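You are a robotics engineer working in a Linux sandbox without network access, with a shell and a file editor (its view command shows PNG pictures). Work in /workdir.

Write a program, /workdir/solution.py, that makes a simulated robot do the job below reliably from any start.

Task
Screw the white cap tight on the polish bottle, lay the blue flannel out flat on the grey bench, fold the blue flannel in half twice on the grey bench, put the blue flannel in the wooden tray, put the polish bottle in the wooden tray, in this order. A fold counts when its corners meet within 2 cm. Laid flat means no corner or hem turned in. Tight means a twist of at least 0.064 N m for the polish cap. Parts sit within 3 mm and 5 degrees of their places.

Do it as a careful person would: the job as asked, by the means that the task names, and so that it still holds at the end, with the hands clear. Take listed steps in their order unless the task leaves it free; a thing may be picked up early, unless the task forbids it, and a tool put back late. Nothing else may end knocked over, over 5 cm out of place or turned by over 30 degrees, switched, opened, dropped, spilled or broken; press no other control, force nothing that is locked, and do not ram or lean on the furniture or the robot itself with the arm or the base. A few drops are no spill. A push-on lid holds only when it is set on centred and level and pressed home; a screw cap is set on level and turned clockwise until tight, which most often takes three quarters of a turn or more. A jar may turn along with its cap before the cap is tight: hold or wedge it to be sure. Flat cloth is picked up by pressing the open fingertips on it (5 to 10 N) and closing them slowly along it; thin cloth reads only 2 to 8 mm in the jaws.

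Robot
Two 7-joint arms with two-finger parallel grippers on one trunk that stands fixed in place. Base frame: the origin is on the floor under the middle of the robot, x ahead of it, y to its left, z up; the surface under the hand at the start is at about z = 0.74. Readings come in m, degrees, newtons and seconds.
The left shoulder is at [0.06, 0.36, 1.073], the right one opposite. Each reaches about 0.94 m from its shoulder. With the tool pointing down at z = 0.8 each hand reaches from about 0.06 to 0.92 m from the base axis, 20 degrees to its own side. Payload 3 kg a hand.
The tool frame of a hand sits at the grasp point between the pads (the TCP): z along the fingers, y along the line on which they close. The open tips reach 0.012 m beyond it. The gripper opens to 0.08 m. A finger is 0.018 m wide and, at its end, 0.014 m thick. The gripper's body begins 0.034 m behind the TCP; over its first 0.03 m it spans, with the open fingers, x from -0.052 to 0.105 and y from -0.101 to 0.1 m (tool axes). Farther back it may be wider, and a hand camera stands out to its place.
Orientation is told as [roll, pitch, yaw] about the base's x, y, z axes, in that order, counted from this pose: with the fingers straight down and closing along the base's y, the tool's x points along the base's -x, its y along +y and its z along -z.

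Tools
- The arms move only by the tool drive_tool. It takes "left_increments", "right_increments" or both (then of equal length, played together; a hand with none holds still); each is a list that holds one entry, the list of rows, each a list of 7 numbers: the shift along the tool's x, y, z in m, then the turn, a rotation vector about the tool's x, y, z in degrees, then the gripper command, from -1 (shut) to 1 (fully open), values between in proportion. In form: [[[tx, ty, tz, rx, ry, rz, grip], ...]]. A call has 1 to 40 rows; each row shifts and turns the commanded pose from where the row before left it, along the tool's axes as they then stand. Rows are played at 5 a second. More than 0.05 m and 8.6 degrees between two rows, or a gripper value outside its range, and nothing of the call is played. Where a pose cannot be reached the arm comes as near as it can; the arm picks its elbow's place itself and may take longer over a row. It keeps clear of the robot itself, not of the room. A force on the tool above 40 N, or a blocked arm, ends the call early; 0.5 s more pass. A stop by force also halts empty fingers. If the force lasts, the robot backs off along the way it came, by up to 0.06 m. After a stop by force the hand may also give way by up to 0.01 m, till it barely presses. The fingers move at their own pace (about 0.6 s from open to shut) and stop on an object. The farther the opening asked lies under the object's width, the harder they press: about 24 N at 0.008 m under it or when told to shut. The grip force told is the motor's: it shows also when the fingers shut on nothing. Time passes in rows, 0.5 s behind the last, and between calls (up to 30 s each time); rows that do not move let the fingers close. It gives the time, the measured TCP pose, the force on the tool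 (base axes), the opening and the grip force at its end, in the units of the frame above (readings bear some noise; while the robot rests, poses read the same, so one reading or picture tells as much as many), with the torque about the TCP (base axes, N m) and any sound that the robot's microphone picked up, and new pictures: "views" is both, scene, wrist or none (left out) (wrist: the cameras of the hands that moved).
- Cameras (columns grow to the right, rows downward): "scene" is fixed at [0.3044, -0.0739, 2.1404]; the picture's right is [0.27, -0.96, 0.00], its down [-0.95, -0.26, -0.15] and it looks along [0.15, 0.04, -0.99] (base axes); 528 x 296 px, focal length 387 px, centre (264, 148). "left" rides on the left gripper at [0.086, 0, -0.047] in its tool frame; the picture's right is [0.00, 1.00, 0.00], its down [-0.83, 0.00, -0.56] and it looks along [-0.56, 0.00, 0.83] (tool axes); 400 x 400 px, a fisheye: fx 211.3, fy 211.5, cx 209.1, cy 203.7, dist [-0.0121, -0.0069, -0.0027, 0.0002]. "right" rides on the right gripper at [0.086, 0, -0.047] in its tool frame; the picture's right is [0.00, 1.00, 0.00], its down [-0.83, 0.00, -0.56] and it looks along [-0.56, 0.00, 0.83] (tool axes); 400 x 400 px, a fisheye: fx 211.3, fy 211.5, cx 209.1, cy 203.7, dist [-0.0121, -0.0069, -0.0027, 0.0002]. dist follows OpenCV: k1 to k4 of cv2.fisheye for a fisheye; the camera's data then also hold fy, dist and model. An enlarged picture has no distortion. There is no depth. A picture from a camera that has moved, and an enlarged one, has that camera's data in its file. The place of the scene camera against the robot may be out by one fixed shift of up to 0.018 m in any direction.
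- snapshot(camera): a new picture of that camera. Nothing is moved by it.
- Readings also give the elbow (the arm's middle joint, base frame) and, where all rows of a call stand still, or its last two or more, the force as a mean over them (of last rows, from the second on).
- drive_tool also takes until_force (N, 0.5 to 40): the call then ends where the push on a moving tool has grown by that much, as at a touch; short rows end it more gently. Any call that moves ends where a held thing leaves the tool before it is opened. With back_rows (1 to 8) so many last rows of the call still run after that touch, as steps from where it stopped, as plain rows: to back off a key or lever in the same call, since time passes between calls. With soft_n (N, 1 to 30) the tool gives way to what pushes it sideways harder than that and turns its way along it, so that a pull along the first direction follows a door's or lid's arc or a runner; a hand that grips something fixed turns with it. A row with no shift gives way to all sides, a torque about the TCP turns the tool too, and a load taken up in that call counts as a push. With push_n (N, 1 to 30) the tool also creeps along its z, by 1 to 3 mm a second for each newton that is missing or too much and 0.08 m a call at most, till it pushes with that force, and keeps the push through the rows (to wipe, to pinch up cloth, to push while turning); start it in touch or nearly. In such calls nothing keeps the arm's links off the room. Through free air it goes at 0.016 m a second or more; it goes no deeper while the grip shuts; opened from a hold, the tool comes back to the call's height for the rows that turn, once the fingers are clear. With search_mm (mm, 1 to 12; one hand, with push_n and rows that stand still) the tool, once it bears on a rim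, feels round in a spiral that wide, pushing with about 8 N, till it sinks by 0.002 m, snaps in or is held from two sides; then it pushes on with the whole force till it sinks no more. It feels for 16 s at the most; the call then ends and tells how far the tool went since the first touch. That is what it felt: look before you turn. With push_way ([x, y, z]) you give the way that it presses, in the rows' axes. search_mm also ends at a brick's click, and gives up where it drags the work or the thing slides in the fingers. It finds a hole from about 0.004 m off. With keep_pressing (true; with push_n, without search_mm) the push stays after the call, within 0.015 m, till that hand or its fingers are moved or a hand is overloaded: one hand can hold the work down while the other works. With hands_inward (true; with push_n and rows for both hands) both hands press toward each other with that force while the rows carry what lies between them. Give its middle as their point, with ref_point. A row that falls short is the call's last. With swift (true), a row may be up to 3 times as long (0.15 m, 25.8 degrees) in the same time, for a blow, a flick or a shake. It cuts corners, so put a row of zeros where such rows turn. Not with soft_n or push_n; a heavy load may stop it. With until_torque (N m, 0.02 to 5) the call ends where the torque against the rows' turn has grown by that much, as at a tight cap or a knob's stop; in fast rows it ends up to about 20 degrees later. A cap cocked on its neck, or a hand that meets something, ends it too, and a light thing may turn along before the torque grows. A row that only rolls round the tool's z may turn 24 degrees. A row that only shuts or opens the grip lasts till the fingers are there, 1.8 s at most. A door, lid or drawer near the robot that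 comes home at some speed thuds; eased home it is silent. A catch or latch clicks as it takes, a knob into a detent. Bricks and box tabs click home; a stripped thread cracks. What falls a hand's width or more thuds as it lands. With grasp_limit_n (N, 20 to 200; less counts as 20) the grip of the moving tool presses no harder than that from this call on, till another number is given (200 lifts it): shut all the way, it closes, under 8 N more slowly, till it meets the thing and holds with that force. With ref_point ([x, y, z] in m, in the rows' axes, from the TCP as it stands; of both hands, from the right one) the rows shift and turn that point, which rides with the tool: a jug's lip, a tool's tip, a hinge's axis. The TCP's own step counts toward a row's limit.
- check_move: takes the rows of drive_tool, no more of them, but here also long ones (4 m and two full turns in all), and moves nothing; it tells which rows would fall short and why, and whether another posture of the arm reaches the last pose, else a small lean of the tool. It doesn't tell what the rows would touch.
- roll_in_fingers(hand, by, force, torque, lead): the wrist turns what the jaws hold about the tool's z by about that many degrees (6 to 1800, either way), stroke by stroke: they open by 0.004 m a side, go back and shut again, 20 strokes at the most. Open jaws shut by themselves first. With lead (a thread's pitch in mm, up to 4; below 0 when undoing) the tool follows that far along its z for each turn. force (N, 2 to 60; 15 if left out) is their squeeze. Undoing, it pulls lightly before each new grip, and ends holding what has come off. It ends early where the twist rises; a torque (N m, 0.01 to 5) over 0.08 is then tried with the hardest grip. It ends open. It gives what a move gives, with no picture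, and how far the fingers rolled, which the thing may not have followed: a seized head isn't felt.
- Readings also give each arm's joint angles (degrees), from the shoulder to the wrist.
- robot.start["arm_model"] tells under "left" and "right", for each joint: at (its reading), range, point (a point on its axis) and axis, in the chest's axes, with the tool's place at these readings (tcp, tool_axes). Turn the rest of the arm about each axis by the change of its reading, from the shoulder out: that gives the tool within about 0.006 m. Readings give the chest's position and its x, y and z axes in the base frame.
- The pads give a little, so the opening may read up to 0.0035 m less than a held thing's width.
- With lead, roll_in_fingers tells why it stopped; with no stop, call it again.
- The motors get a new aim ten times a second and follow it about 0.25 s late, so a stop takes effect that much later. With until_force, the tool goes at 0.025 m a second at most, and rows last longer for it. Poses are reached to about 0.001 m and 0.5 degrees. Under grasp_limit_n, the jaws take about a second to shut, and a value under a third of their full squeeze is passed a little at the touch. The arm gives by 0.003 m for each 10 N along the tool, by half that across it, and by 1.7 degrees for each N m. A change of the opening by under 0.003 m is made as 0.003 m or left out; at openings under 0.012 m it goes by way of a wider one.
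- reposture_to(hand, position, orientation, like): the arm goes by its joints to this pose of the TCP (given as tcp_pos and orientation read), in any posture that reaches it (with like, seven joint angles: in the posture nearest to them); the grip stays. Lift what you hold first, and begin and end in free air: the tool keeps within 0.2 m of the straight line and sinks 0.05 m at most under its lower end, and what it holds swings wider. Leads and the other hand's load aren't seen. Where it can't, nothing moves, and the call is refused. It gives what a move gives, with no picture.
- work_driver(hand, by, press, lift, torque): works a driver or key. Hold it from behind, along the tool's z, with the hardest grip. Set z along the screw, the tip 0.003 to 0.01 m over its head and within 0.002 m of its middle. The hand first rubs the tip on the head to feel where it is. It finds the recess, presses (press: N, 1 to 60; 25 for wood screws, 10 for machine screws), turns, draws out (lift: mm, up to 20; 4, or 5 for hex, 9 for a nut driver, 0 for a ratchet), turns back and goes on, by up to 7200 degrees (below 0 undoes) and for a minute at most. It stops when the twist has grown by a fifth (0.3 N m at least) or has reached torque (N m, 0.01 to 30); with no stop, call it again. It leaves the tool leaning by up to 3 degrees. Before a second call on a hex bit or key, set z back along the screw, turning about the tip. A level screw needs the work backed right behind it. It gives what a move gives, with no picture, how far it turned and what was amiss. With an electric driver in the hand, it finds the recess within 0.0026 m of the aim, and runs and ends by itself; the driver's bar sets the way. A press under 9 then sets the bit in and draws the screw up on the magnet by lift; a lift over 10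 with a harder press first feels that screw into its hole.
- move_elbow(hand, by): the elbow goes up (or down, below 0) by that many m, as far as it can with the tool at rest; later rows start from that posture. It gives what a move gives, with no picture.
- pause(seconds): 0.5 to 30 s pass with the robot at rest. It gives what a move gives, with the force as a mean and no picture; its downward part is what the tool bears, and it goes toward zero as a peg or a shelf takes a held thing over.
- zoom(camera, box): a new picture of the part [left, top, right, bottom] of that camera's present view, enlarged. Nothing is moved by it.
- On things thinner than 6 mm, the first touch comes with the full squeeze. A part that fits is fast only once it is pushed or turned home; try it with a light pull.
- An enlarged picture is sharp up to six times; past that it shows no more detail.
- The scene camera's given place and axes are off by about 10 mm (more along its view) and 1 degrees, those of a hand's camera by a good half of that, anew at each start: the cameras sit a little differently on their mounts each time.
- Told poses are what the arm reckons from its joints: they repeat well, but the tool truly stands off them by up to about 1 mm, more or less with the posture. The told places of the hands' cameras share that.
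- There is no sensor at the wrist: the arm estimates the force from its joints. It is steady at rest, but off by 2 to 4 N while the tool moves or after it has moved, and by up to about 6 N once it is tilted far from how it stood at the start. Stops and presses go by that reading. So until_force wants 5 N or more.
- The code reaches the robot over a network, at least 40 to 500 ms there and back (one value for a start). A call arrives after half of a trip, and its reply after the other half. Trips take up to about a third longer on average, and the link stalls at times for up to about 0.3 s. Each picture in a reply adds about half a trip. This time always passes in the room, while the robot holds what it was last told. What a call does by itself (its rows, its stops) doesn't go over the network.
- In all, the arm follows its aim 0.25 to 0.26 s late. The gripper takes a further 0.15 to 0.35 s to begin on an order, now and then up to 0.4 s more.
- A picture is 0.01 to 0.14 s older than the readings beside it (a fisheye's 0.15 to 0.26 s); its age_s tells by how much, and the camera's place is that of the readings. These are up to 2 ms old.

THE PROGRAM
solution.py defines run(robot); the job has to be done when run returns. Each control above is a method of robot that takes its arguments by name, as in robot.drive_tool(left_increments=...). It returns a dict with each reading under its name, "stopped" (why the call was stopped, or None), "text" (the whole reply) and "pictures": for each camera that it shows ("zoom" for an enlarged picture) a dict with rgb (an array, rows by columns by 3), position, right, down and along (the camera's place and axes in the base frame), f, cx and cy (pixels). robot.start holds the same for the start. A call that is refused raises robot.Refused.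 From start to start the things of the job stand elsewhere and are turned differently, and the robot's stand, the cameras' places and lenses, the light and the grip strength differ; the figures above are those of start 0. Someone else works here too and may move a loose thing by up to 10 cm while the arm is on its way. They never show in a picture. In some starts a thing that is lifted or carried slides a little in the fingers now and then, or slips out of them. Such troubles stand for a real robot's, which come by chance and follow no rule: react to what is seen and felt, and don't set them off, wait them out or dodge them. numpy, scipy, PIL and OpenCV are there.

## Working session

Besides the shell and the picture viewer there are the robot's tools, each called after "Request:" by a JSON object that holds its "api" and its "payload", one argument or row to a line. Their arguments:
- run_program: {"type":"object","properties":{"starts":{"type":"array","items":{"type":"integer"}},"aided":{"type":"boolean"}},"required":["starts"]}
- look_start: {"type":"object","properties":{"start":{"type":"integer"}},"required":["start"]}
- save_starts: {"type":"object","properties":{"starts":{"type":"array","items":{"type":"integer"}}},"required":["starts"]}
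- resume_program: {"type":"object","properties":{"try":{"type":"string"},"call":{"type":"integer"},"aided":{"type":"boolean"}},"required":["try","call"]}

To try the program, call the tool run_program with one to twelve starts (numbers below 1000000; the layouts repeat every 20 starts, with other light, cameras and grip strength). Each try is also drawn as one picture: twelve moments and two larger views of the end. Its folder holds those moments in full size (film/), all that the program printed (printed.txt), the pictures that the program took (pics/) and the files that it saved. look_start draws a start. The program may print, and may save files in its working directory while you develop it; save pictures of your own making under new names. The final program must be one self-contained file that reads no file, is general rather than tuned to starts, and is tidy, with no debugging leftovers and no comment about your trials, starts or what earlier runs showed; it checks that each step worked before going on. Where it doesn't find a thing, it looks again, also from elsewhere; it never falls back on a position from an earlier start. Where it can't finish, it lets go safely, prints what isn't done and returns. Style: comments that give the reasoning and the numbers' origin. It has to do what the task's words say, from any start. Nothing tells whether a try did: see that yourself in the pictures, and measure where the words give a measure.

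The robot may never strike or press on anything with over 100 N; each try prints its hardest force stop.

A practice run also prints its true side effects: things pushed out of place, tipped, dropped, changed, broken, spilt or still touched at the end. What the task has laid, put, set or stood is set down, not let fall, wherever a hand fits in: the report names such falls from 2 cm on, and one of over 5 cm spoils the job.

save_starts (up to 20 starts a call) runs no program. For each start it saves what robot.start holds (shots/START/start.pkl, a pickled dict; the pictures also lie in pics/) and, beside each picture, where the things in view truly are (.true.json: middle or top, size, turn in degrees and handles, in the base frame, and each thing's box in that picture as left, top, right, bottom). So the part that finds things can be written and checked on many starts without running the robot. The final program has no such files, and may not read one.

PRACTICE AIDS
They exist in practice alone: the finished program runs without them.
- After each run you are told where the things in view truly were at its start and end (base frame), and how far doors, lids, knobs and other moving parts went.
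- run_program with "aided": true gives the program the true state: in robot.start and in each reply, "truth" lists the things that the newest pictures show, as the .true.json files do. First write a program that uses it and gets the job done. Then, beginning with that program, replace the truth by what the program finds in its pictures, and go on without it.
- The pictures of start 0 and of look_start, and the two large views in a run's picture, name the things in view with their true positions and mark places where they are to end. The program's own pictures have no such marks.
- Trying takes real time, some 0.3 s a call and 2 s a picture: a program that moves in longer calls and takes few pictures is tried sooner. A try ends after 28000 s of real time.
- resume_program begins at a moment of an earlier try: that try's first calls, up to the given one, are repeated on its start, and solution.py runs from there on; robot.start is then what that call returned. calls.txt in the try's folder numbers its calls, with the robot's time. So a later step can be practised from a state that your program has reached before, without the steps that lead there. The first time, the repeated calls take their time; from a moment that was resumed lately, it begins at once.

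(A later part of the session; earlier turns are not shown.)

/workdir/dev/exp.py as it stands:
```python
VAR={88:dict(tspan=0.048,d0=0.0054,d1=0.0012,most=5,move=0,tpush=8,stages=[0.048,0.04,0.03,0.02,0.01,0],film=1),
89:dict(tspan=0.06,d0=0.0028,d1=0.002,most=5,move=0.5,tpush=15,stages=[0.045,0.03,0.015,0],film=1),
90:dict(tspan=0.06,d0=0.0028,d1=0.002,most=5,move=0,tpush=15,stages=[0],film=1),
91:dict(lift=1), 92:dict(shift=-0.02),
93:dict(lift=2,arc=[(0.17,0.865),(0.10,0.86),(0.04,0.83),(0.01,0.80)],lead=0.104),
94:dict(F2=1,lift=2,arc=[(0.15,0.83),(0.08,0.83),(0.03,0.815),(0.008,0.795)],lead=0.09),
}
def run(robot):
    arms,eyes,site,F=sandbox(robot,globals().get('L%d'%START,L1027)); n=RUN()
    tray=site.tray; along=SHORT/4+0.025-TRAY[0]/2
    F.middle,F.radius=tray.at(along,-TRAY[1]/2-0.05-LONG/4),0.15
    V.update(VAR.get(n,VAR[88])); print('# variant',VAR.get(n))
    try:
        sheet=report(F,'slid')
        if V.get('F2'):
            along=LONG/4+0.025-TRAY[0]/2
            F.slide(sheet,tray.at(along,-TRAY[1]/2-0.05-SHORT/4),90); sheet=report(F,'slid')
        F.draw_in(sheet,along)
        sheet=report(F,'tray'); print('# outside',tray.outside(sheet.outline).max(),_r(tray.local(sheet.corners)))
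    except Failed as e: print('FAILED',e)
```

View /workdir/dev/m.png

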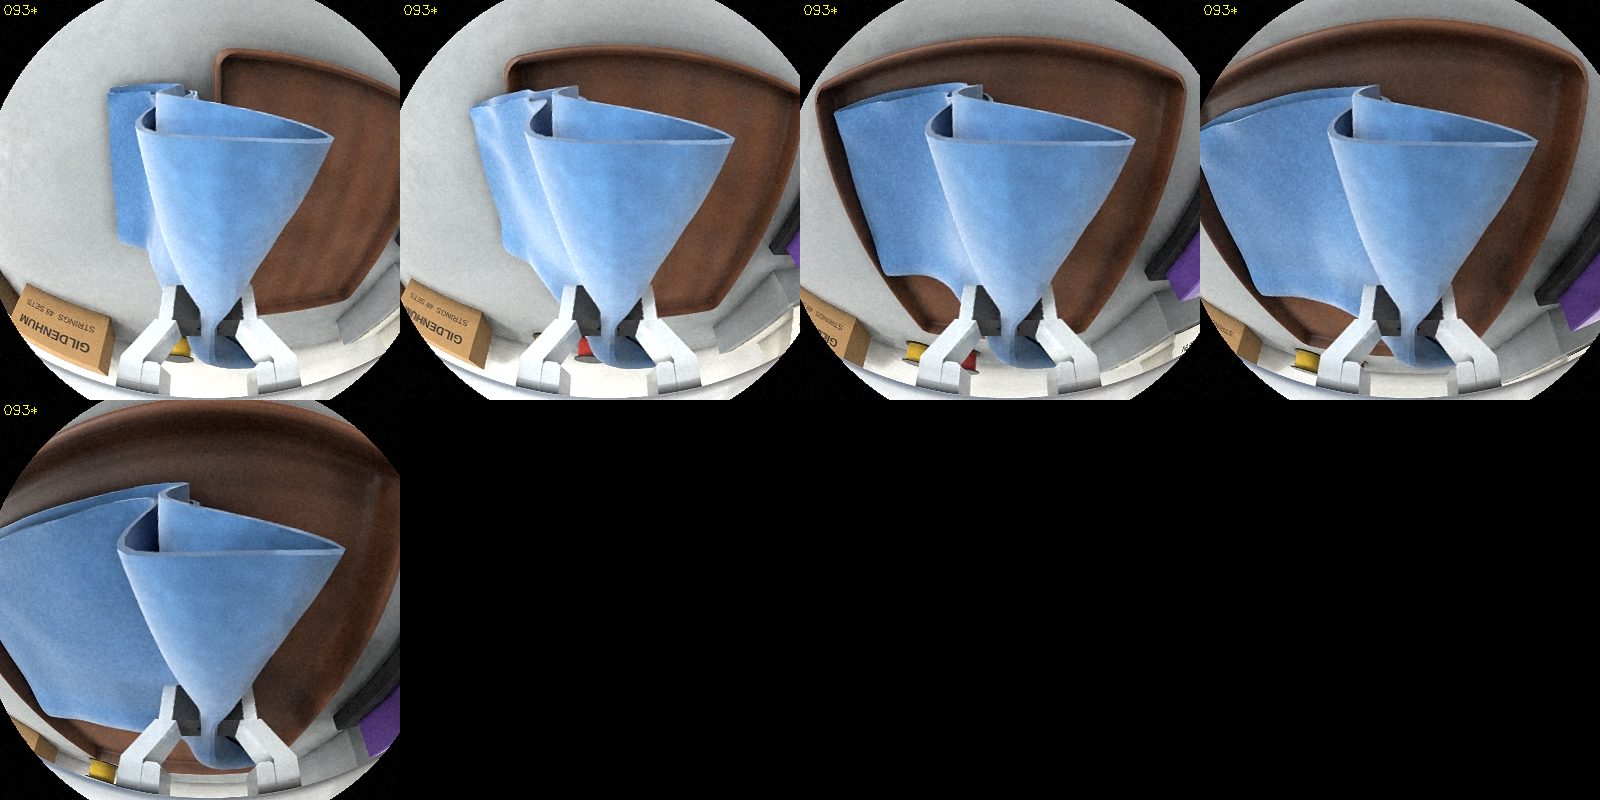

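```bash
cd /workdir; ls; wc -l src/*.py; cat dev/hook.py; cat dev/exp_full.py; cat dev/exp087.py; cat dev/mk.sh
```

```text
dev
pics
runs
shots
solution.py
src
start0
  235 src/a_motion.py
  405 src/b_vision.py
  100 src/c_eyes.py
  666 src/d_cloth.py
  342 src/e_bottle.py
   29 src/f_job.py
 1777 total

import time as _time, pickle as _pickle, os as _os, sys as _sys
_T0=_time.time(); _L=[]; _D=[]; TRUTH={}
def print(*a):
    _L.append(" ".join(str(x) for x in a)); open("log.txt","w").write("\n".join(_L)+"\n")
def _r(v,n=3): return np.round(np.asarray(v,float),n).tolist()
def _see(r):
    for t in r.get('truth') or []: TRUTH[t['name']]=t
def cloth(tag=''):
    f=TRUTH.get('blue flannel')
    if not f: return None
    C=np.array(f['own_corners'])
    print('S',tag,C.tolist(),f['lies_open'],f['top_z'],'sides',[round(float(np.linalg.norm(C[i]-C[(i+1)%4])),3) for i in range(4)]); return C
def things(tag):
    c,b=TRUTH.get('polish cap'),TRUTH.get('polish bottle')
    if c and b: print('T',tag,'cap',c['centre'],c['tilt'],'bot',b['centre'],b['tilt'],'rel',(c['yaw']-b['yaw'])%360)
def keep(tag,*things):
    _D.append((tag,things,dict(TRUTH))); _pickle.dump(_D,open('keep.pkl','wb'))
class Spy:
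    def __init__(s,robot): s.r=robot; s.start=robot.start; s.Refused=robot.Refused; s.n=0; s.t=robot.start.get('time_s',0); _see(robot.start)
    def __getattr__(s,name):
        def call(**kw):
            if _time.time()-_T0>V.get('limit',1e9) and s.n>0: raise SystemExit('time limit')
            t0=_time.time(); r=getattr(s.r,name)(**kw); s.n+=1; _see(r)
            for k,p in (r.get('pictures') or {}).items(): cv2.imwrite('c%03d_%s.jpg'%(s.n,k),p['rgb'][:,:,::-1],[1,92])
            f=_sys._getframe(1)
            while f.f_code.co_name in('go','must','can','note'): f=f.f_back
            tag='%d %s:%s'%(s.n,f.f_code.co_name,f.f_lineno)
            ex=' | '.join(l for l in r['text'].split('\n') if not l.startswith(('left_','right_','chest','time_s','left joints','right joints','stopped','stops so far')))
            if name=='check_move': print(tag,'check',ex[:200])
            elif 'time_s' in r and 'left_tcp_pos' in r:
                hs=[h for h in HANDS if h+'_increments' in kw or kw.get('hand')==h] or HANDS
                print(tag,'t%.0f+%.1f(%.0f)'%(r['time_s'],r['time_s']-s.t,_time.time()-t0),*['%s%s%s w%.1f F%s q%s'%(h[0],_r(r[h+'_tcp_pos']),np.round(r[h+'_orientation']).astype(int).tolist(),1000*r[h+'_width'],np.round(r[h+'_contact_force']).astype(int).tolist(),np.round(r[h+'_joint angles']).astype(int).tolist()) for h in hs],(r['stopped'] or '')[:110],ex[:220]); s.t=r['time_s']
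            return r
        return call
import re as _re
START=int((_re.findall(r"start(\d+)",_os.getcwd()) or [0])[-1])
def RUN(): return int(_re.findall(r"(\d+)_start",_os.getcwd())[-1]) if '_start' in _os.getcwd() else int(_os.environ.get('N',48))
V=dict(tspan=0.06,gap=0.005,d0=0.0028,d1=0.002,most=5,move=0.5,tpush=15,lead=0.106,stages=[0],film=0,lift=0,high=0.82,back=0.005,power=1.3,shift=0)
_run=run
def run(robot): _run(Spy(robot))
def free_corner(F,sheet):
    way,ahead=(sg*heading(c+wrap(4*(bearing(sheet.ahead)-c))/4) for sg,c in ((-1,F.creases[1]),(1,F.creases[0])))
    return max(sheet.corners,key=lambda p:p@(way-ahead)),way,ahead
def glance(F,sheet,tag):
    arms=F.arms; c,way,ahead=free_corner(F,sheet); d=unit(ahead-way)
    yaw=unwrapped(bearing(d),bearing(outward(RIGHT,c))+45)
    arms.must({RIGHT:[(moved(arms.pose[RIGHT],z=0.9),0.08),pose(c+0.03*d,0.87,yaw)]},look=True,turn=8.4)
    keep('glance',F.eyes.enlarged(RIGHT,F.eyes.picture(RIGHT),c+0.02*d,0.05),F.eyes.white[RIGHT],c,way,ahead,tag)
def overbend(F,sheet,a=0.013,w=(0.030,0.016,0.034),side=0.014):
    arms=F.arms; c,way,ahead=free_corner(F,sheet)
    yaw=bearing(outward(RIGHT,c))+45; yaw+=wrap(2*(bearing(ahead)-yaw))/2
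    q=pose(c-(a+w[0]/2)*way+side*ahead,0.86,yaw)
    arms.must({RIGHT:[(moved(arms.pose[RIGHT],z=CLEAR),w[0]),q]},look=True,turn=8.4)
    c2=F.square_corner(RIGHT,c,-way,ahead)
    F.press(RIGHT,moved(q,c2-c,z=0.775))
    F.stroke(RIGHT,np.zeros(2),w[1],5)
    F.stroke(RIGHT,np.zeros(2),w[2],5)
    arms.must({RIGHT:[moved(arms.pose[RIGHT],z=0.86)]},look=True); cloth('bent')
_tray=Flannel.into_tray
def _into(F,sheet):
    try:
        glance(F,sheet,'fold'); overbend(F,sheet)
    except Failed as e: print('# trouble (bend)',e)
    return _tray(F,Sheet(F.look()))
Flannel.into_tray=_into
ORDER=[1020,1021,1022,1023,1024,1026,1027,1028,1029,1031,1033,1036]
_k=ORDER.index(START) if START in ORDER else 0
V.update(hands=1+_k%2,limit=36*60)
V.update([dict(F=1,tspan=0.036,ttilt=5,lead=0.09),dict(F=0,tspan=0.048,lead=0.109)][_k//2%2]); print('# variant',V['hands'],V['F'])
_run=run
def run(robot):
    try: _run(Spy(robot))
    except SystemExit: print('FAILED time limit')
cd /workdir; cat src/*.py dev/hook.py dev/box.py dev/exp.py > solution.py; python3 -c "import ast;ast.parse(open('solution.py').read())"
python3 dev/names.py solution.py
```

```bash
cd /workdir; cat src/d_cloth.py | sed -n 1,520p
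```

```text
# ---------------------------------------------------------------- the flannel

SHORT, LONG = 0.314, 0.392      # the flannel's sides
INSET = 0.029                   # from a corner's tip to the middle of a pinch: both fingertips lie on the cloth
SPAN = 0.034                    # opening for that pinch
HELD = 0.0015                   # two plies read 0.002 or more, empty jaws 0.001 or less


class Flannel:
    def __init__(self, arms, eyes, site):
        self.arms, self.eyes, self.site = arms, eyes, site
        self.middle, self.radius = np.array([site.front + 0.23, site.left - 0.2]), 0.2
        self.laid_by = []       # where the hands last let go of it after it had hung
        self.spine = 0.0        # the bearing of the first fold, as seen from the flannel's middle

    def look(self, yaw=None, aside=0.0, hand=RIGHT):
        """The flannel's outline, seen from above."""
        for _ in range(4):
            self.picture = picture = self.eyes.survey(hand, self.middle, self.radius, yaw, aside)
            white = self.eyes.white[hand]
            rough = flannel_outline(Plan([picture], self.middle, 0.4, grain=0.002), white)
            if rough is None:
                raise Failed("the flannel is not to be seen")
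            middle, radius = cv2.minEnclosingCircle(rough.astype("f4"))
            whole = open_view(picture, on_bench(middle + (rough - middle) * 1.06)).all()
            self.middle, self.radius = np.array(middle), radius + 0.02
            if whole:
                break
        sharp = self.eyes.enlarged(hand, picture, self.middle, self.radius)
        self.plan = Plan([picture, sharp], self.middle, self.radius + 0.02)
        outline = flannel_outline(self.plan, white)
        keep('look', self.plan.rgb.astype('u1'), self.plan.origin, outline)  # DEV
        return outline

    def close_look(self, hand, xy, z=BENCH + 0.002):
        """The outline round a place in the hand's present picture."""
        plan = Plan([self.eyes.picture(hand)], xy, 0.1, z)
        outline = flannel_outline(plan, self.eyes.white[hand])
        keep('near', plan.rgb.astype('u1'), plan.origin, outline)  # DEV
        if outline is None:
            raise Failed("the flannel is not where it was")
        return outline

    def corner_near(self, hand, tip, within=0.06):
        near = [c for c in holds_on(self.close_look(hand, tip), tip) if np.linalg.norm(c.tip - tip) < within]
        return min(near, key=lambda c: c.flaw + np.linalg.norm(c.tip - tip) / 0.015, default=None)

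    def press(self, hand, q, lowest=BENCH + TIPS - 0.004):
        """Sets the fingertips down on what lies under pose q."""
        arms = self.arms
        by_tray = self.site.tray.outside(q[:2]) < 0.05
        start = max(q[2], lowest + 0.014, (RIM + TIPS + 0.008) * by_tray)
        arms.must({hand: [moved(q, z=start + 0.02), moved(q, z=start)]})
        arms.go({hand: [moved(q, z=lowest)]}, step=0.002, until_force=5)
        if by_tray and arms.pose[hand][2] > RIM + TIPS - 0.002:
            raise Failed("a finger has come down on the tray's rim")

    def stroke(self, hand, by, opening, push):
        """Opens or shuts the jaws slowly while the tips press on the cloth and the hand moves `by`."""
        here, before = self.arms.pose[hand], self.arms.opening[hand]
        count = max(4, int(abs(opening - before) / 0.004))
        path = [(moved(here, by * k / count), before + (opening - before) * k / count) for k in range(count + 1)]
        return self.arms.go({hand: [None] + path}, push_n=push)

    def pinch(self, hand, corner, yaw):
        """Pinches up the cloth at a corner. The hand moves inward by half the opening as it
        shuts, so that the rest of the cloth stays where it is. True if the jaws hold it."""
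        arms = self.arms
        q = pose(corner.tip + INSET * corner.way, 0.76, yaw)
        # the fingers reach 0.033 m from the pinch's middle, and must clear the tray's rim
        q = moved(q, -np.clip(0.038 - self.site.tray.outside(q[:2]), 0, 0.025) * self.site.tray.across)
        arms.must({hand: [(moved(q, z=0.82), SPAN)]})
        self.press(hand, q)
        self.stroke(hand, corner.way * SPAN / 2, 0.0, 7)
        return arms.go({hand: [moved(arms.pose[hand], up=0.025)]}) and arms.width[hand] > HELD

    def way_over(self, hand, corner, twist, wound):
        yaw = within_wrist(hand, corner.tip, unwrapped(bearing(corner.way), wound) + twist, 18)
        above = pose(corner.tip + INSET * corner.way, HOVER, yaw)
        here = self.arms.pose[hand]
        return [(moved(here, z=max(here[2], HOVER)), SPAN), moved(above, z=max(HOVER, min(here[2], 0.95))), above]

    def take(self, hand, corner, twists, wound):
        """Tries to pinch a corner with each twist in turn, looking closely before each try. A twist
        is the hand's yaw less the bearing of the corner's bisector, which is counted from near
        `wound`. Cloth buckles more readily one way than the other. Returns the twist that took."""
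        for twist in twists:
            path = self.way_over(hand, corner, twist, wound)
            if not self.arms.can({hand: path}):
                continue
            self.arms.must({hand: path[:2]})
            self.arms.unwind(hand)
            self.arms.must({hand: path[2:]}, look=True)
            corner = self.corner_near(hand, corner.tip)
            if corner is None:
                return None
            print('take', hand, twist, _r(corner.tip), _r(corner.way), corner.flaw); cloth()  # DEV
            yaw = self.way_over(hand, corner, twist, wound)[-1][3]
            if self.pinch(hand, corner, yaw):
                return yaw - unwrapped(bearing(corner.way), wound)
        return None

    def unpinch(self, hand, twist):
        """Sets a pinch down and undoes it: the opening fingertips spread the cloth out again."""
        arms = self.arms
        way = heading(arms.pose[hand][3] - twist)
        # coming down inward turns the dangling tip outward, so that it isn't tucked under
        here = moved(arms.pose[hand], way * 0.02, z=BENCH + TIPS + 0.004)
        arms.must({hand: [here]}, step=0.005)
        arms.go({hand: [moved(here, z=BENCH + TIPS - 0.004)]}, step=0.002, until_force=5)
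        self.stroke(hand, -way * (SPAN / 2 + 0.026), SPAN, 5)
        arms.must({hand: [moved(arms.pose[hand], up=0.04)]})

    def check_held(self, hands=HANDS):
        if min(self.arms.width[h] for h in hands) < HELD:
            raise Failed("the flannel has slipped from a hand")

    def let_go(self):
        """Lays whatever part of the flannel is still held down along its place, and opens."""
        arms, site = self.arms, self.site
        holding = [h for h in HANDS if arms.opening[h] < 0.002 and arms.width[h] > HELD]
        empty = [h for h in HANDS if h not in holding and arms.pose[h][2] < 0.95]
        if empty:
            arms.go({h: [(moved(arms.pose[h], (0, 0.02 * SIDE[h]), up=0.04), 0.04)] for h in empty})
        if len(holding) == 1:
            arms.park(OTHER[holding[0]])
        if any(arms.pose[h][2] > 0.87 for h in holding):
            middle = np.mean([arms.pose[h][:2] for h in holding], 0)
            by = np.array([site.front + 0.42, site.left - 0.17]) - middle
            by *= next((k for k in np.linspace(1, 0.1, 10) if all(
                reaching(h, moved(arms.pose[h], k * by, z=0.78, lean=(0, 0)), 20) is not None for h in holding)), 0)
            arms.go({h: [moved(arms.pose[h], 0.25 * by, z=min(arms.pose[h][2], 1.0)),
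                         moved(arms.pose[h], by, z=0.79, lean=(0, 0))] for h in holding}, step=0.03)
            self.middle, self.radius = middle + by / 2, 0.3
            self.laid_by = [arms.pose[h][:2] for h in holding]
        if holding:
            arms.go({h: [moved(arms.pose[h], z=min(arms.pose[h][2], 0.785))] for h in holding}, step=0.02)
            arms.go({h: [(None, 0.04)] * 3 + [moved(arms.pose[h], (0, 0.02 * SIDE[h]), z=CLEAR)] for h in holding})

    def push_aside(self):
        """Slides the heap away from the tray, to lay bare what its edge covers."""
        sheet = Sheet(self.look())
        self.slide(sheet, np.array([sheet.middle[0], max(sheet.middle[1] - 0.08, self.site.left - 0.32)]), 0)

    def choose_pair(self, outline, tried, brought):
        """Two places for the left and the right hand, with a hem between them that has the cloth
        on its near or right side. What hung lowest is a true corner, and the hem that hangs from
        a true corner leads to the next one, so that each round comes nearer to a good pair.
        `brought` is the last pair's places if the left one has just been brought into reach."""
        holds = holds_on(outline, SHOULDER[LEFT][:2])
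        if area(outline) > 0.7 * SHORT * LONG and not brought:
            sheet = Sheet(outline)
            return [min(holds, key=lambda c: np.linalg.norm(c.tip - sheet.corners[k])) for k in (0, 3)]

        def cost(pair):
            a, b = pair
            chord, askew = np.linalg.norm(a.tip - b.tip), wrap(bearing(b.tip - a.tip) + 90)
            hem = (a.index - b.index) % len(outline) * 0.001
            far = np.linalg.norm(a.tip - SHOULDER[LEFT][:2])
            if brought:
                place = np.linalg.norm(a.tip - brought[0]) / 0.01 + min(np.linalg.norm(b.tip - brought[1]) / 0.03, 3)
            elif self.laid_by:
                place = a.tip[0] / 0.05 + far / 0.15 + 10 * (a.tip[0] > self.laid_by[0][0] - 0.09)
            else:
                place = far / 0.06
            failed = sum(np.linalg.norm(c.tip - tip) < 0.02 for c in pair for tip in tried)
            # one free hem runs straight and is as long as a side
            return (1.5 * a.flaw + b.flaw + 8 * (1 - chord / hem) + max(0, 0.26 - hem, hem - 0.41) / 0.05 + place
                    + 2 * failed + max(0, askew - 90, -askew) / 40 + 100 * (not -60 < askew < 160)
                    + 1000 * max(0, 0.14 - chord))

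        return min(((a, b) for a in holds for b in holds if a.index != b.index), key=cost)

    def bring_near(self, corner, other):
        """The right hand drags a corner to where the left one reaches it, and no farther to the
        right than the other corner. Returns its new place."""
        arms, site = self.arms, self.site
        twist = self.take(RIGHT, corner, (90, 0, 90), bearing(outward(RIGHT, corner.tip)))
        if twist is None:
            raise Failed("a corner of the flannel cannot be pinched")
        here = arms.pose[RIGHT]
        goal = np.array([site.front + 0.09, site.left - 0.04])
        for xy in np.linspace(here[:2], goal, 20):
            if np.linalg.norm(xy - SHOULDER[LEFT][:2]) < 0.73 and xy[1] > other.tip[1] - 0.05:
                break
        arms.must({RIGHT: [moved(here, z=0.79), pose(xy, 0.79, here[3])]}, step=0.03)
        self.unpinch(RIGHT, twist)
        return xy - INSET * heading(here[3] - twist)

    def take_pair(self, a, b):
        """The left hand pinches corner a and the right one b. Returns their twists."""
        arms = self.arms
        askew = wrap(bearing(b.tip - a.tip) + 90)
        twist = self.take(RIGHT, b, (0, -90, 0), askew + 135)
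        if twist is None:
            raise Failed("a corner of the flannel cannot be pinched")
        # neighbouring corners buckle crosswise to each other
        twists = (-90, 0, -90) if twist > -45 else (0, -90, 0)
        here = arms.pose[RIGHT]
        xy, radius = here[:2], max(np.linalg.norm(here[:2] - a.tip), 0.24)
        # the right hand swings round corner a till its arm leaves room for the left one
        for shift in (0, 0.04, 0.04, 0.05, 0.06, 0.06, 0.06, 0.06, 0.06):
            aside = unit(unit(xy - a.tip) + [0, -1.5])
            xy = xy + shift * aside
            xy = a.tip + unit(xy - a.tip) * min(np.linalg.norm(xy - a.tip), radius + 0.02)
            arms.must({RIGHT: [pose(xy, 0.80, within_wrist(RIGHT, xy, here[3], 40), -30 * aside)]}, step=0.025)
            path = self.way_over(LEFT, a, twists[0], askew - 135)
            if arms.can({LEFT: path + [moved(path[-1], 0.03 * a.way + 0.015 * aside, z=0.76)]}):
                break
        twists = {RIGHT: twist, LEFT: self.take(LEFT, a, twists, askew - 135)}
        if twists[LEFT] is None:
            arms.park(LEFT)
            arms.must({RIGHT: [moved(here, z=0.79)]}, step=0.025)
            self.unpinch(RIGHT, twist)
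            raise Failed("a corner of the flannel cannot be pinched")
        return twists

    def off_the_shoulder(self):
        """How far to the left the flannel must hang so that, close to the trunk, the left hand passes the right shoulder."""
        return max(0, -0.17 - self.site.left) if self.site.front < 0.3 else 0

    def hang_and_lay(self, twists):
        """Hangs the flannel out taut before the bench, and draws it on over the front edge, which
        combs it flat."""
        arms, site = self.arms, self.site
        # Up and round until the hands stand side by side, leaning apart so that the arms keep clear.
        start = dict(arms.pose)
        middle, gap = (start[LEFT] + start[RIGHT])[:2] / 2, (start[LEFT] - start[RIGHT])[:2]
        yaw = {h: -135 * SIDE[h] + twists[h] for h in HANDS}
        aside = self.off_the_shoulder()
        hang = np.array([max(site.front - 0.02, 0.25), site.left - SHORT / 2 + aside])
        paths = {h: [] for h in HANDS}
        for share, z, lean in [(0, 0.82, 15), (0.15, 0.95, 22), (0.55, 1.08, 22), (1, 1.13, 10)]:
            across = heading(bearing(gap) + min(1, 1.6 * share) * wrap(90 - bearing(gap)))
            apart = np.linalg.norm(gap) + share * max(0, 0.23 - np.linalg.norm(gap))
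            for h in HANDS:
                paths[h].append(pose(middle + share * (hang - middle) + SIDE[h] * across * apart / 2, z,
                                     start[h][3] + share * (yaw[h] - start[h][3]),
                                     -SIDE[h] * unit(across + [0, 1.5]) * (lean if share or h == LEFT else 28)))
        arms.must(paths, step=0.035)
        arms.go({RIGHT: [moved(arms.pose[RIGHT], (0, arms.pose[LEFT][1] - 0.345 - arms.pose[RIGHT][1]))]},
                step=0.004, until_force=6)
        self.check_held()
        apart = arms.pose[LEFT][1] - arms.pose[RIGHT][1] - 0.004
        depth = LONG if apart < 0.295 else SHORT
        print('apart', apart, arms.width)  # DEV
        y = {LEFT: site.left - 0.035, RIGHT: site.left - 0.035 - apart}
        end = site.front + 0.02 + depth - 0.035
        while reaching(LEFT, pose((end + 0.015, y[LEFT]), 0.755, 0), 17) is None:
            end -= 0.005
        x = hang[0]
        way = [(x, aside, BENCH + depth - 0.03), (x, aside, BENCH + depth - 0.14), (x + 0.08, 0, BENCH + depth - 0.21),
               (end - 0.04, 0, 0.788), (end, 0, 0.777)]
        # close to the trunk the fingers point back, or the elbows would have to fold too far
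        paths = {h: [pose((x, y[h] + by), z, yaw[h], (-np.clip((0.35 - x) * 220, 0, 22), 0)) for x, by, z in way]
                 for h in HANDS}
        lean = reaching(LEFT, pose((end + 0.015, y[LEFT]), 0.755, 0), 17)[4:]
< truncated lines 260-276 >
... self.press(RIGHT, q)
        arms.go({RIGHT: [None, moved(arms.pose[RIGHT], by)]}, step=0.008 if opening else 0.005, push_n=push)
        arms.must({RIGHT: [moved(arms.pose[RIGHT], z=HOVER)]})

    def draw_off_tray(self, outline, corner):
        """Drags the cloth next to a corner to the right, till a pinch there would clear the tray's rim."""
        tray = self.site.tray
        inner = outline + 0.012 * leftward((np.roll(outline, -5, 0) - np.roll(outline, 5, 0)).T / 0.01).T
        inner = inner[tray.outside(inner) > 0.025]
        if len(inner) == 0:
            raise Failed("the flannel lies in the tray too soon")
        over = tray.local(corner.tip + INSET * corner.way)[1] + TRAY[1] / 2
        self.drag(inner[np.linalg.norm(inner - corner.tip, axis=1).argmin()], -min(over + 0.07, 0.15) * tray.across)

    def draw_out(self, sheet):
        """Pulls out a wrinkle by the corner that lies farthest short of its place."""
        sides = np.roll(sheet.corners, -1, 0) - sheet.corners
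        missing = np.maximum([SHORT, LONG, SHORT, LONG] - np.linalg.norm(sides, axis=1), 0)
        stretched = sides * (missing / np.linalg.norm(sides, axis=1))[:, None]
        out = np.array([unit(corner - sheet.middle) for corner in sheet.corners])
        pulls = np.roll(stretched, 1, 0) - stretched + sheet.gaps[:, None] * out
        k = np.argmax(np.linalg.norm(pulls, axis=1) * [0.5, 0.5, 1, 1])
        start = sheet.corners[k] - (0.016 + sheet.gaps[k]) * out[k]
        self.drag(start, 1.2 * pulls[k])

    def draw_on(self, outline, by):
        """Slides the flannel farther onto the bench by its far hem, with the fingers clear of the tray."""
        far = outline[outline[:, 0] > outline[:, 0].max() - 0.04]
        y = min(far[:, 1].mean(), self.site.left - 0.06)
        start = edge_along(outline, np.array([self.site.front + 0.02, y]), np.array([1.0, 0])) - [0.022, 0]
        self.drag(start, np.array([by, 0]), 0.08 * (np.ptp(far[:, 1]) > 0.15), 7)
        self.laid_by = [xy + [by, 0] for xy in self.laid_by]

    def spread(self, tries=18):
        """Lays the flannel flat with its long sides pointing away. Returns it as a Sheet."""
        front = self.site.front
        mended, tried, brought, drawn = 0, [], None, False
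        for _ in range(tries):
            outline = self.look()
            cloth('look')  # DEV
            sheet = Sheet(outline)
            print('# sheet', _r([sheet.length, sheet.width, sheet.dent]), _r(sheet.gaps), _r(sheet.points, 0), _r(sheet.corners))  # DEV
            # a corner that has only slid inward keeps its point; one that is turned in is cut off straight
            tucked = np.any((sheet.gaps > 0.011) & (sheet.points > 148)) or sheet.gaps.max() > 0.03
            slack = np.array([LONG - sheet.length, SHORT - sheet.width])
            whole = not tucked and -0.012 < slack.min() and slack.max() < 0.035 and sheet.dent < 0.015
            overhangs = self.laid_by and not drawn and outline[:, 0].min() < front + 0.012
            short_of = front + 0.015 + LONG - sheet.corners[2:, 0].min() if abs(slack[1]) < 0.02 else 0.06
            try:
                if overhangs and short_of > 0.008:
                    drawn = True
                    self.draw_on(outline, min(short_of + 0.005, 0.22))
                elif whole and slack.max() < 0.01 and sheet.dent < 0.01 and sheet.gaps.max() < (0.018 if mended else 0.014):
                    return sheet
                elif whole and mended < 2:
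                    mended += 1
                    self.draw_out(sheet)
                else:
                    a, b = self.choose_pair(outline, tried, brought)
                    keep('pair', a.tip, b.tip)  # DEV
                    handy = in_reach(LEFT, pose(a.tip + (INSET + SPAN / 2) * a.way, 0.752, 0))
                    crowded = [c for c in (a, b) if self.site.tray.outside(c.tip + INSET * c.way) < 0.022]
                    tried += [a.tip, b.tip]
                    if crowded:
                        self.draw_off_tray(outline, crowded[0])
                        tried = tried[:-2]
                    elif handy and (brought or a.tip[1] > b.tip[1] - 0.1):
                        mended, brought, drawn = 0, None, False
                        self.hang_and_lay(self.take_pair(a, b))
                        tried = []
                    else:
                        brought = self.bring_near(a, b), b.tip
                        tried = tried[:-2]
            except Failed as trouble:
                print('# trouble', trouble)  # DEV
                brought = None
                self.let_go()
                self.site.look_at_tray()
        raise Failed("the flannel is not laid flat")

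    # ------------------------------------------------------------ folding

    def measure(self, sheet):
        """Two more looks, one from beside the last and one turned round, tell how the camera
        is tilted and turned on its mount, and so the corners' places to about a millimetre."""
        yaw = self.arms.pose[RIGHT][3]
        views = [(self.picture, sheet.corners)]
        to_body = np.sign(heading(yaw + 90) @ (SHOULDER[RIGHT][:2] + [0.45, 0] - sheet.middle))
        turned = yaw + 180 * np.sign(bearing(outward(RIGHT, sheet.middle)) + 45 - yaw)
        for yaw, aside in ((yaw, 0.17 * to_body), (turned, 0)):
            corners = Sheet(self.look(yaw, aside)).corners
            views.append((self.picture, corners))
        error, corners, misfit = fit_mount(self.eyes.pads[RIGHT], views)
        C = cloth('flat')[:, :2]; C = C[np.argsort([(bearing(p - C.mean(0)) - 90) % 360 for p in C])]  # DEV
        keep('views', self.eyes.pads[RIGHT], views)  # DEV
        print('# mount', _r(1000 * error, 1), round(misfit, 1), _r(1000 * (corners - C), 0))  # DEV
        self.eyes.error[RIGHT] = error
        sheet.place(corners)

    def carry(self, stages, step):
        """Takes both hands through the stages, and checks that they still hold the flannel."""
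        paths = {h: [reaching(h, stage[h]) for stage in stages] for h in HANDS}
        if any(q is None for path in paths.values() for q in path):
            raise Failed("the fold is out of reach")
        self.arms.must({h: [kept_over(q, 0.004 + (RIM if h == LEFT else BENCH)) for q in path]
                        for h, path in paths.items()}, step=step, turn=6, look=True)
        cloth('carry')  # DEV
        self.check_held()

    def gather(self, grasp, span):
        """Sets the hands' fingertips down, and shuts them slowly while they press on the cloth."""
        arms = self.arms
        arms.must({h: [(moved(grasp[h], up=0.04), span), moved(grasp[h], up=0.013)] for h in grasp})
        for hand in grasp:
            arms.go({hand: [moved(grasp[hand], up=-0.004)]}, step=0.002, until_force=5)
        self.shut(grasp, 7)
        cloth('swept')  # DEV

    def shut(self, hands, push):
        """Cloth that gives way between the tips can end such a call early, so it is taken up again."""
        arms = self.arms
        for _ in range(3):
            shares = np.linspace(1, 0, 2 + int(max(arms.width[h] for h in hands) / 0.005))
            if arms.go({h: [None] + [(None, k * arms.width[h]) for k in shares] + [None] * 2 for h in hands}, push_n=push):
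                break

    def fold_once(self, sheet):
        """Pinches up the middle line at both hems, lifts it till the halves hang together, and
        draws them onto the bench over its front edge, which combs both plies taut."""
        arms, site = self.arms, self.site
        near_left, near_right, far_right, far_left = sheet.corners
        ends = {LEFT: near_left + unit(far_left - near_left) * LONG / 2,
                RIGHT: near_right + unit(far_right - near_right) * LONG / 2}
        left = unit(ends[LEFT] - ends[RIGHT])

        def grasp_at(hand, xy):
            q = pose(xy - SIDE[hand] * left * 0.016, BENCH + TIPS, bearing(left) - 180 * (hand == LEFT))
            # up to 11 degrees of lean keep the left camera over the tray's rim
            return reaching(hand, q, 11, -left) if hand == LEFT else q

        nearer = next((d for d in np.arange(0, 0.11, 0.01) if grasp_at(LEFT, ends[LEFT] - d * sheet.ahead) is not None), 0)
        if nearer:
            start = (near_left + near_right) / 2 + (nearer + 0.025) * sheet.ahead
            self.drag(start, -(nearer + 0.01) * sheet.ahead, 0.08)
            shifts = Sheet(self.look()).corners[:1:-1] - [far_left, far_right]
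            print('# nearer', nearer, _r(shifts)); cloth('nearer')  # DEV
            ends = {h: ends[h] + shift for h, shift in zip(HANDS, shifts)}
            left = unit(ends[LEFT] - ends[RIGHT])
        grasp = {h: grasp_at(h, ends[h]) for h in HANDS}
        if grasp[LEFT] is None:
            raise Failed("the flannel lies out of the left hand's reach")
        arms.must({h: [(moved(grasp[h], z=0.95), 0.052)] for h in HANDS}, turn=8.4)
        for hand in HANDS:
            arms.unwind(hand)
        self.gather(grasp, 0.052)
        start = dict(arms.pose)
        apart = np.linalg.norm((start[LEFT] - start[RIGHT])[:2])
        y = {LEFT: site.left - 0.03, RIGHT: site.left - 0.03 - apart}
        top, hang, end = BENCH + LONG / 2 + 0.03, max(site.front - 0.025, 0.24), site.front + LONG / 2 + 0.01
        self.carry([{h: moved(start[h], z=0.775) for h in HANDS}], 0.025)
        aside = self.off_the_shoulder()
        way = [(start[LEFT][0], 0, top), ((start[LEFT][0] + hang) / 2, aside, top), (hang, aside, top), (hang, 0, 0.82),
               (site.front + 0.02, 0, 0.78), (site.front + 0.08, 0, 0.765), (end, 0, 0.765)]
        self.carry([{h: moved(start[h], z=top) for h in HANDS}]
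                   + [{h: pose((x, y[h] + by), z, -90 * SIDE[h]) for h in HANDS} for x, by, z in way], 0.02)
        arms.must({h: [(None, 0.03)] * 3 + [moved(arms.pose[h], z=CLEAR)] for h in HANDS})
        self.middle, self.radius = np.array([end - LONG / 4, y[LEFT] - apart / 2]), 0.21

    def slide(self, sheet, middle, turn):
        """Slides and turns the folded flannel under the open fingertips: the plies grip each
        other better than the bench, so they move as one."""
        arms, site = self.arms, self.site
        # the fingertips stand apart along the longer side, with the wrist in the middle of its range
        easiest = bearing(outward(RIGHT, sheet.middle)) + 45 - turn / 2
        yaw = easiest + wrap(2 * (bearing(sheet.ahead) + 90 * (sheet.length > sheet.width) - easiest)) / 2
        if not (yaw_fits(RIGHT, sheet.middle, yaw) and yaw_fits(RIGHT, middle, yaw + turn)):
            yaw = easiest
        q = pose(sheet.middle, 0.77, yaw)
        arms.park(LEFT)
        arms.must({RIGHT: [(moved(arms.pose[RIGHT], z=max(arms.pose[RIGHT][2], CLEAR)), 0.08), moved(q, z=CLEAR)]}, turn=8.4)
        self.press(RIGHT, q)
        here = arms.pose[RIGHT]
        # it turns where its corners stay clear of the tray and on the bench
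        radius = np.hypot(sheet.length, sheet.width) / 2
        free = np.array([max(here[0], site.front + radius), min(here[1], site.left - radius)])
        path = [pose(free, here[2], yaw), pose(free, here[2], yaw + turn)] if abs(turn) > 20 else []
        arms.go({RIGHT: [None] + path + [pose(middle, here[2], yaw + turn)]}, step=0.01, turn=5, push_n=4)
        self.middle, self.spine = arms.pose[RIGHT][:2], self.spine + arms.pose[RIGHT][3] - here[3]
        arms.must({RIGHT: [moved(arms.pose[RIGHT], z=CLEAR)]})

    def square_corner(self, hand, guess, a, b):
        """Where two edges meet in the hand's picture; a and b point inward along them."""
        outline = self.close_look(hand, guess, BENCH + 0.003)
        near = outline[np.linalg.norm(outline - guess, axis=1) < 0.09]
        if len(near) == 0:
            raise Failed("a corner of the flannel is not to be seen")
        inside = near[(near @ (a + b)).argmin()] + 0.03 * (a + b)
        return edge_along(outline, inside, -a) + edge_along(outline, inside, -b) - inside

    def fold_again(self, sheet):
        """Sweeps up one end of both plies and lays it on the other. The first fold leaves the plies
        a few millimetres askew, to the side that the twill tells, and the outer ply of this fold loses
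        about 0.014 m on its way round. So the end at which the lower ply stands out is the one to take."""
        arms, ahead = self.arms, sheet.ahead
        weave = Plan([self.eyes.enlarged(RIGHT, self.picture, sheet.middle, 0.07)], sheet.middle, 0.07)
        usual, mirrored = (twill(weave, unit(ahead + side * sheet.left)) for side in (1, -1))
        print('# twill', usual, mirrored)  # DEV
        side = -1 if mirrored > usual + 0.0012 else 1       # the ribs give about 0.004, grain up to 0.0008
        way, (target, corner) = side * sheet.left, sheet.corners[:2][::side]
        span, yaw = 0.044, bearing(ahead)
        held = span - 0.005
        q = pose(corner + (held - span / 2) * way + 0.08 * ahead, 0.87, yaw, 3 * way)
        arms.must({RIGHT: [(moved(arms.pose[RIGHT], z=CLEAR), span), q]}, look=True)
        outline = self.close_look(RIGHT, q[:2] - 0.04 * ahead, BENCH + 0.003)
        inside = q[:2] + 0.02 * way
        edge = edge_along(outline, inside - 0.02 * ahead, -way) + 0.02 * ahead
        inset = (inside - edge_along(outline, inside, -ahead)) @ ahead
        self.gather({RIGHT: moved(q, edge + (held - span / 2) * way - q[:2], z=BENCH + TIPS)}, span)
        radius, lifted = SHORT / 2 - held, arms.pose[RIGHT][:2]

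        def carry(base, sense, angles):
            arms.must({RIGHT: [pose(base + sense * radius * (1 - np.cos(a)) * way,
                                    max(0.775, BENCH + TIPS + 0.9 * radius * np.sin(a)), yaw)
                               for a in np.radians(angles)]}, step=0.018, look=True)
            cloth('carry')  # DEV
            self.check_held([RIGHT])

        carry(lifted, 1, [0, 30, 60, 90])
        target = target - span / 2 * way        # the sweep has drawn the flannel along
        for angles in ([70, 45], [25, 0]):
            target = self.square_corner(RIGHT, target, -way, ahead)
            carry(target + (inset - 0.001) * ahead - (held + 0.004) * way, -1, angles)
        arms.must({RIGHT: [(None, 0.08)] * 4})
        cloth('opened')  # DEV
        self.middle, self.radius, self.spine = target - SHORT / 4 * way + LONG / 4 * ahead, 0.15, yaw
        # The corner on the first fold is stiff and stays curled up: it is brushed over.
        start = pose(target + 0.178 * ahead - 0.11 * way, 0.768, yaw)
        arms.must({RIGHT: [moved(arms.pose[RIGHT], z=0.82), moved(start, z=0.82), (None, 0.0), start]})
        arms.must({RIGHT: [moved(start, 0.12 * way)]}, step=0.012)
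        cloth('wiped')  # DEV
        self.uncurl(target, -way, ahead)

    def uncurl(self, corner, along_hem, along_side):
        """The sweep leaves the upper corners curled up. Half a pinch on them, made and undone,
        bends them the other way."""
```

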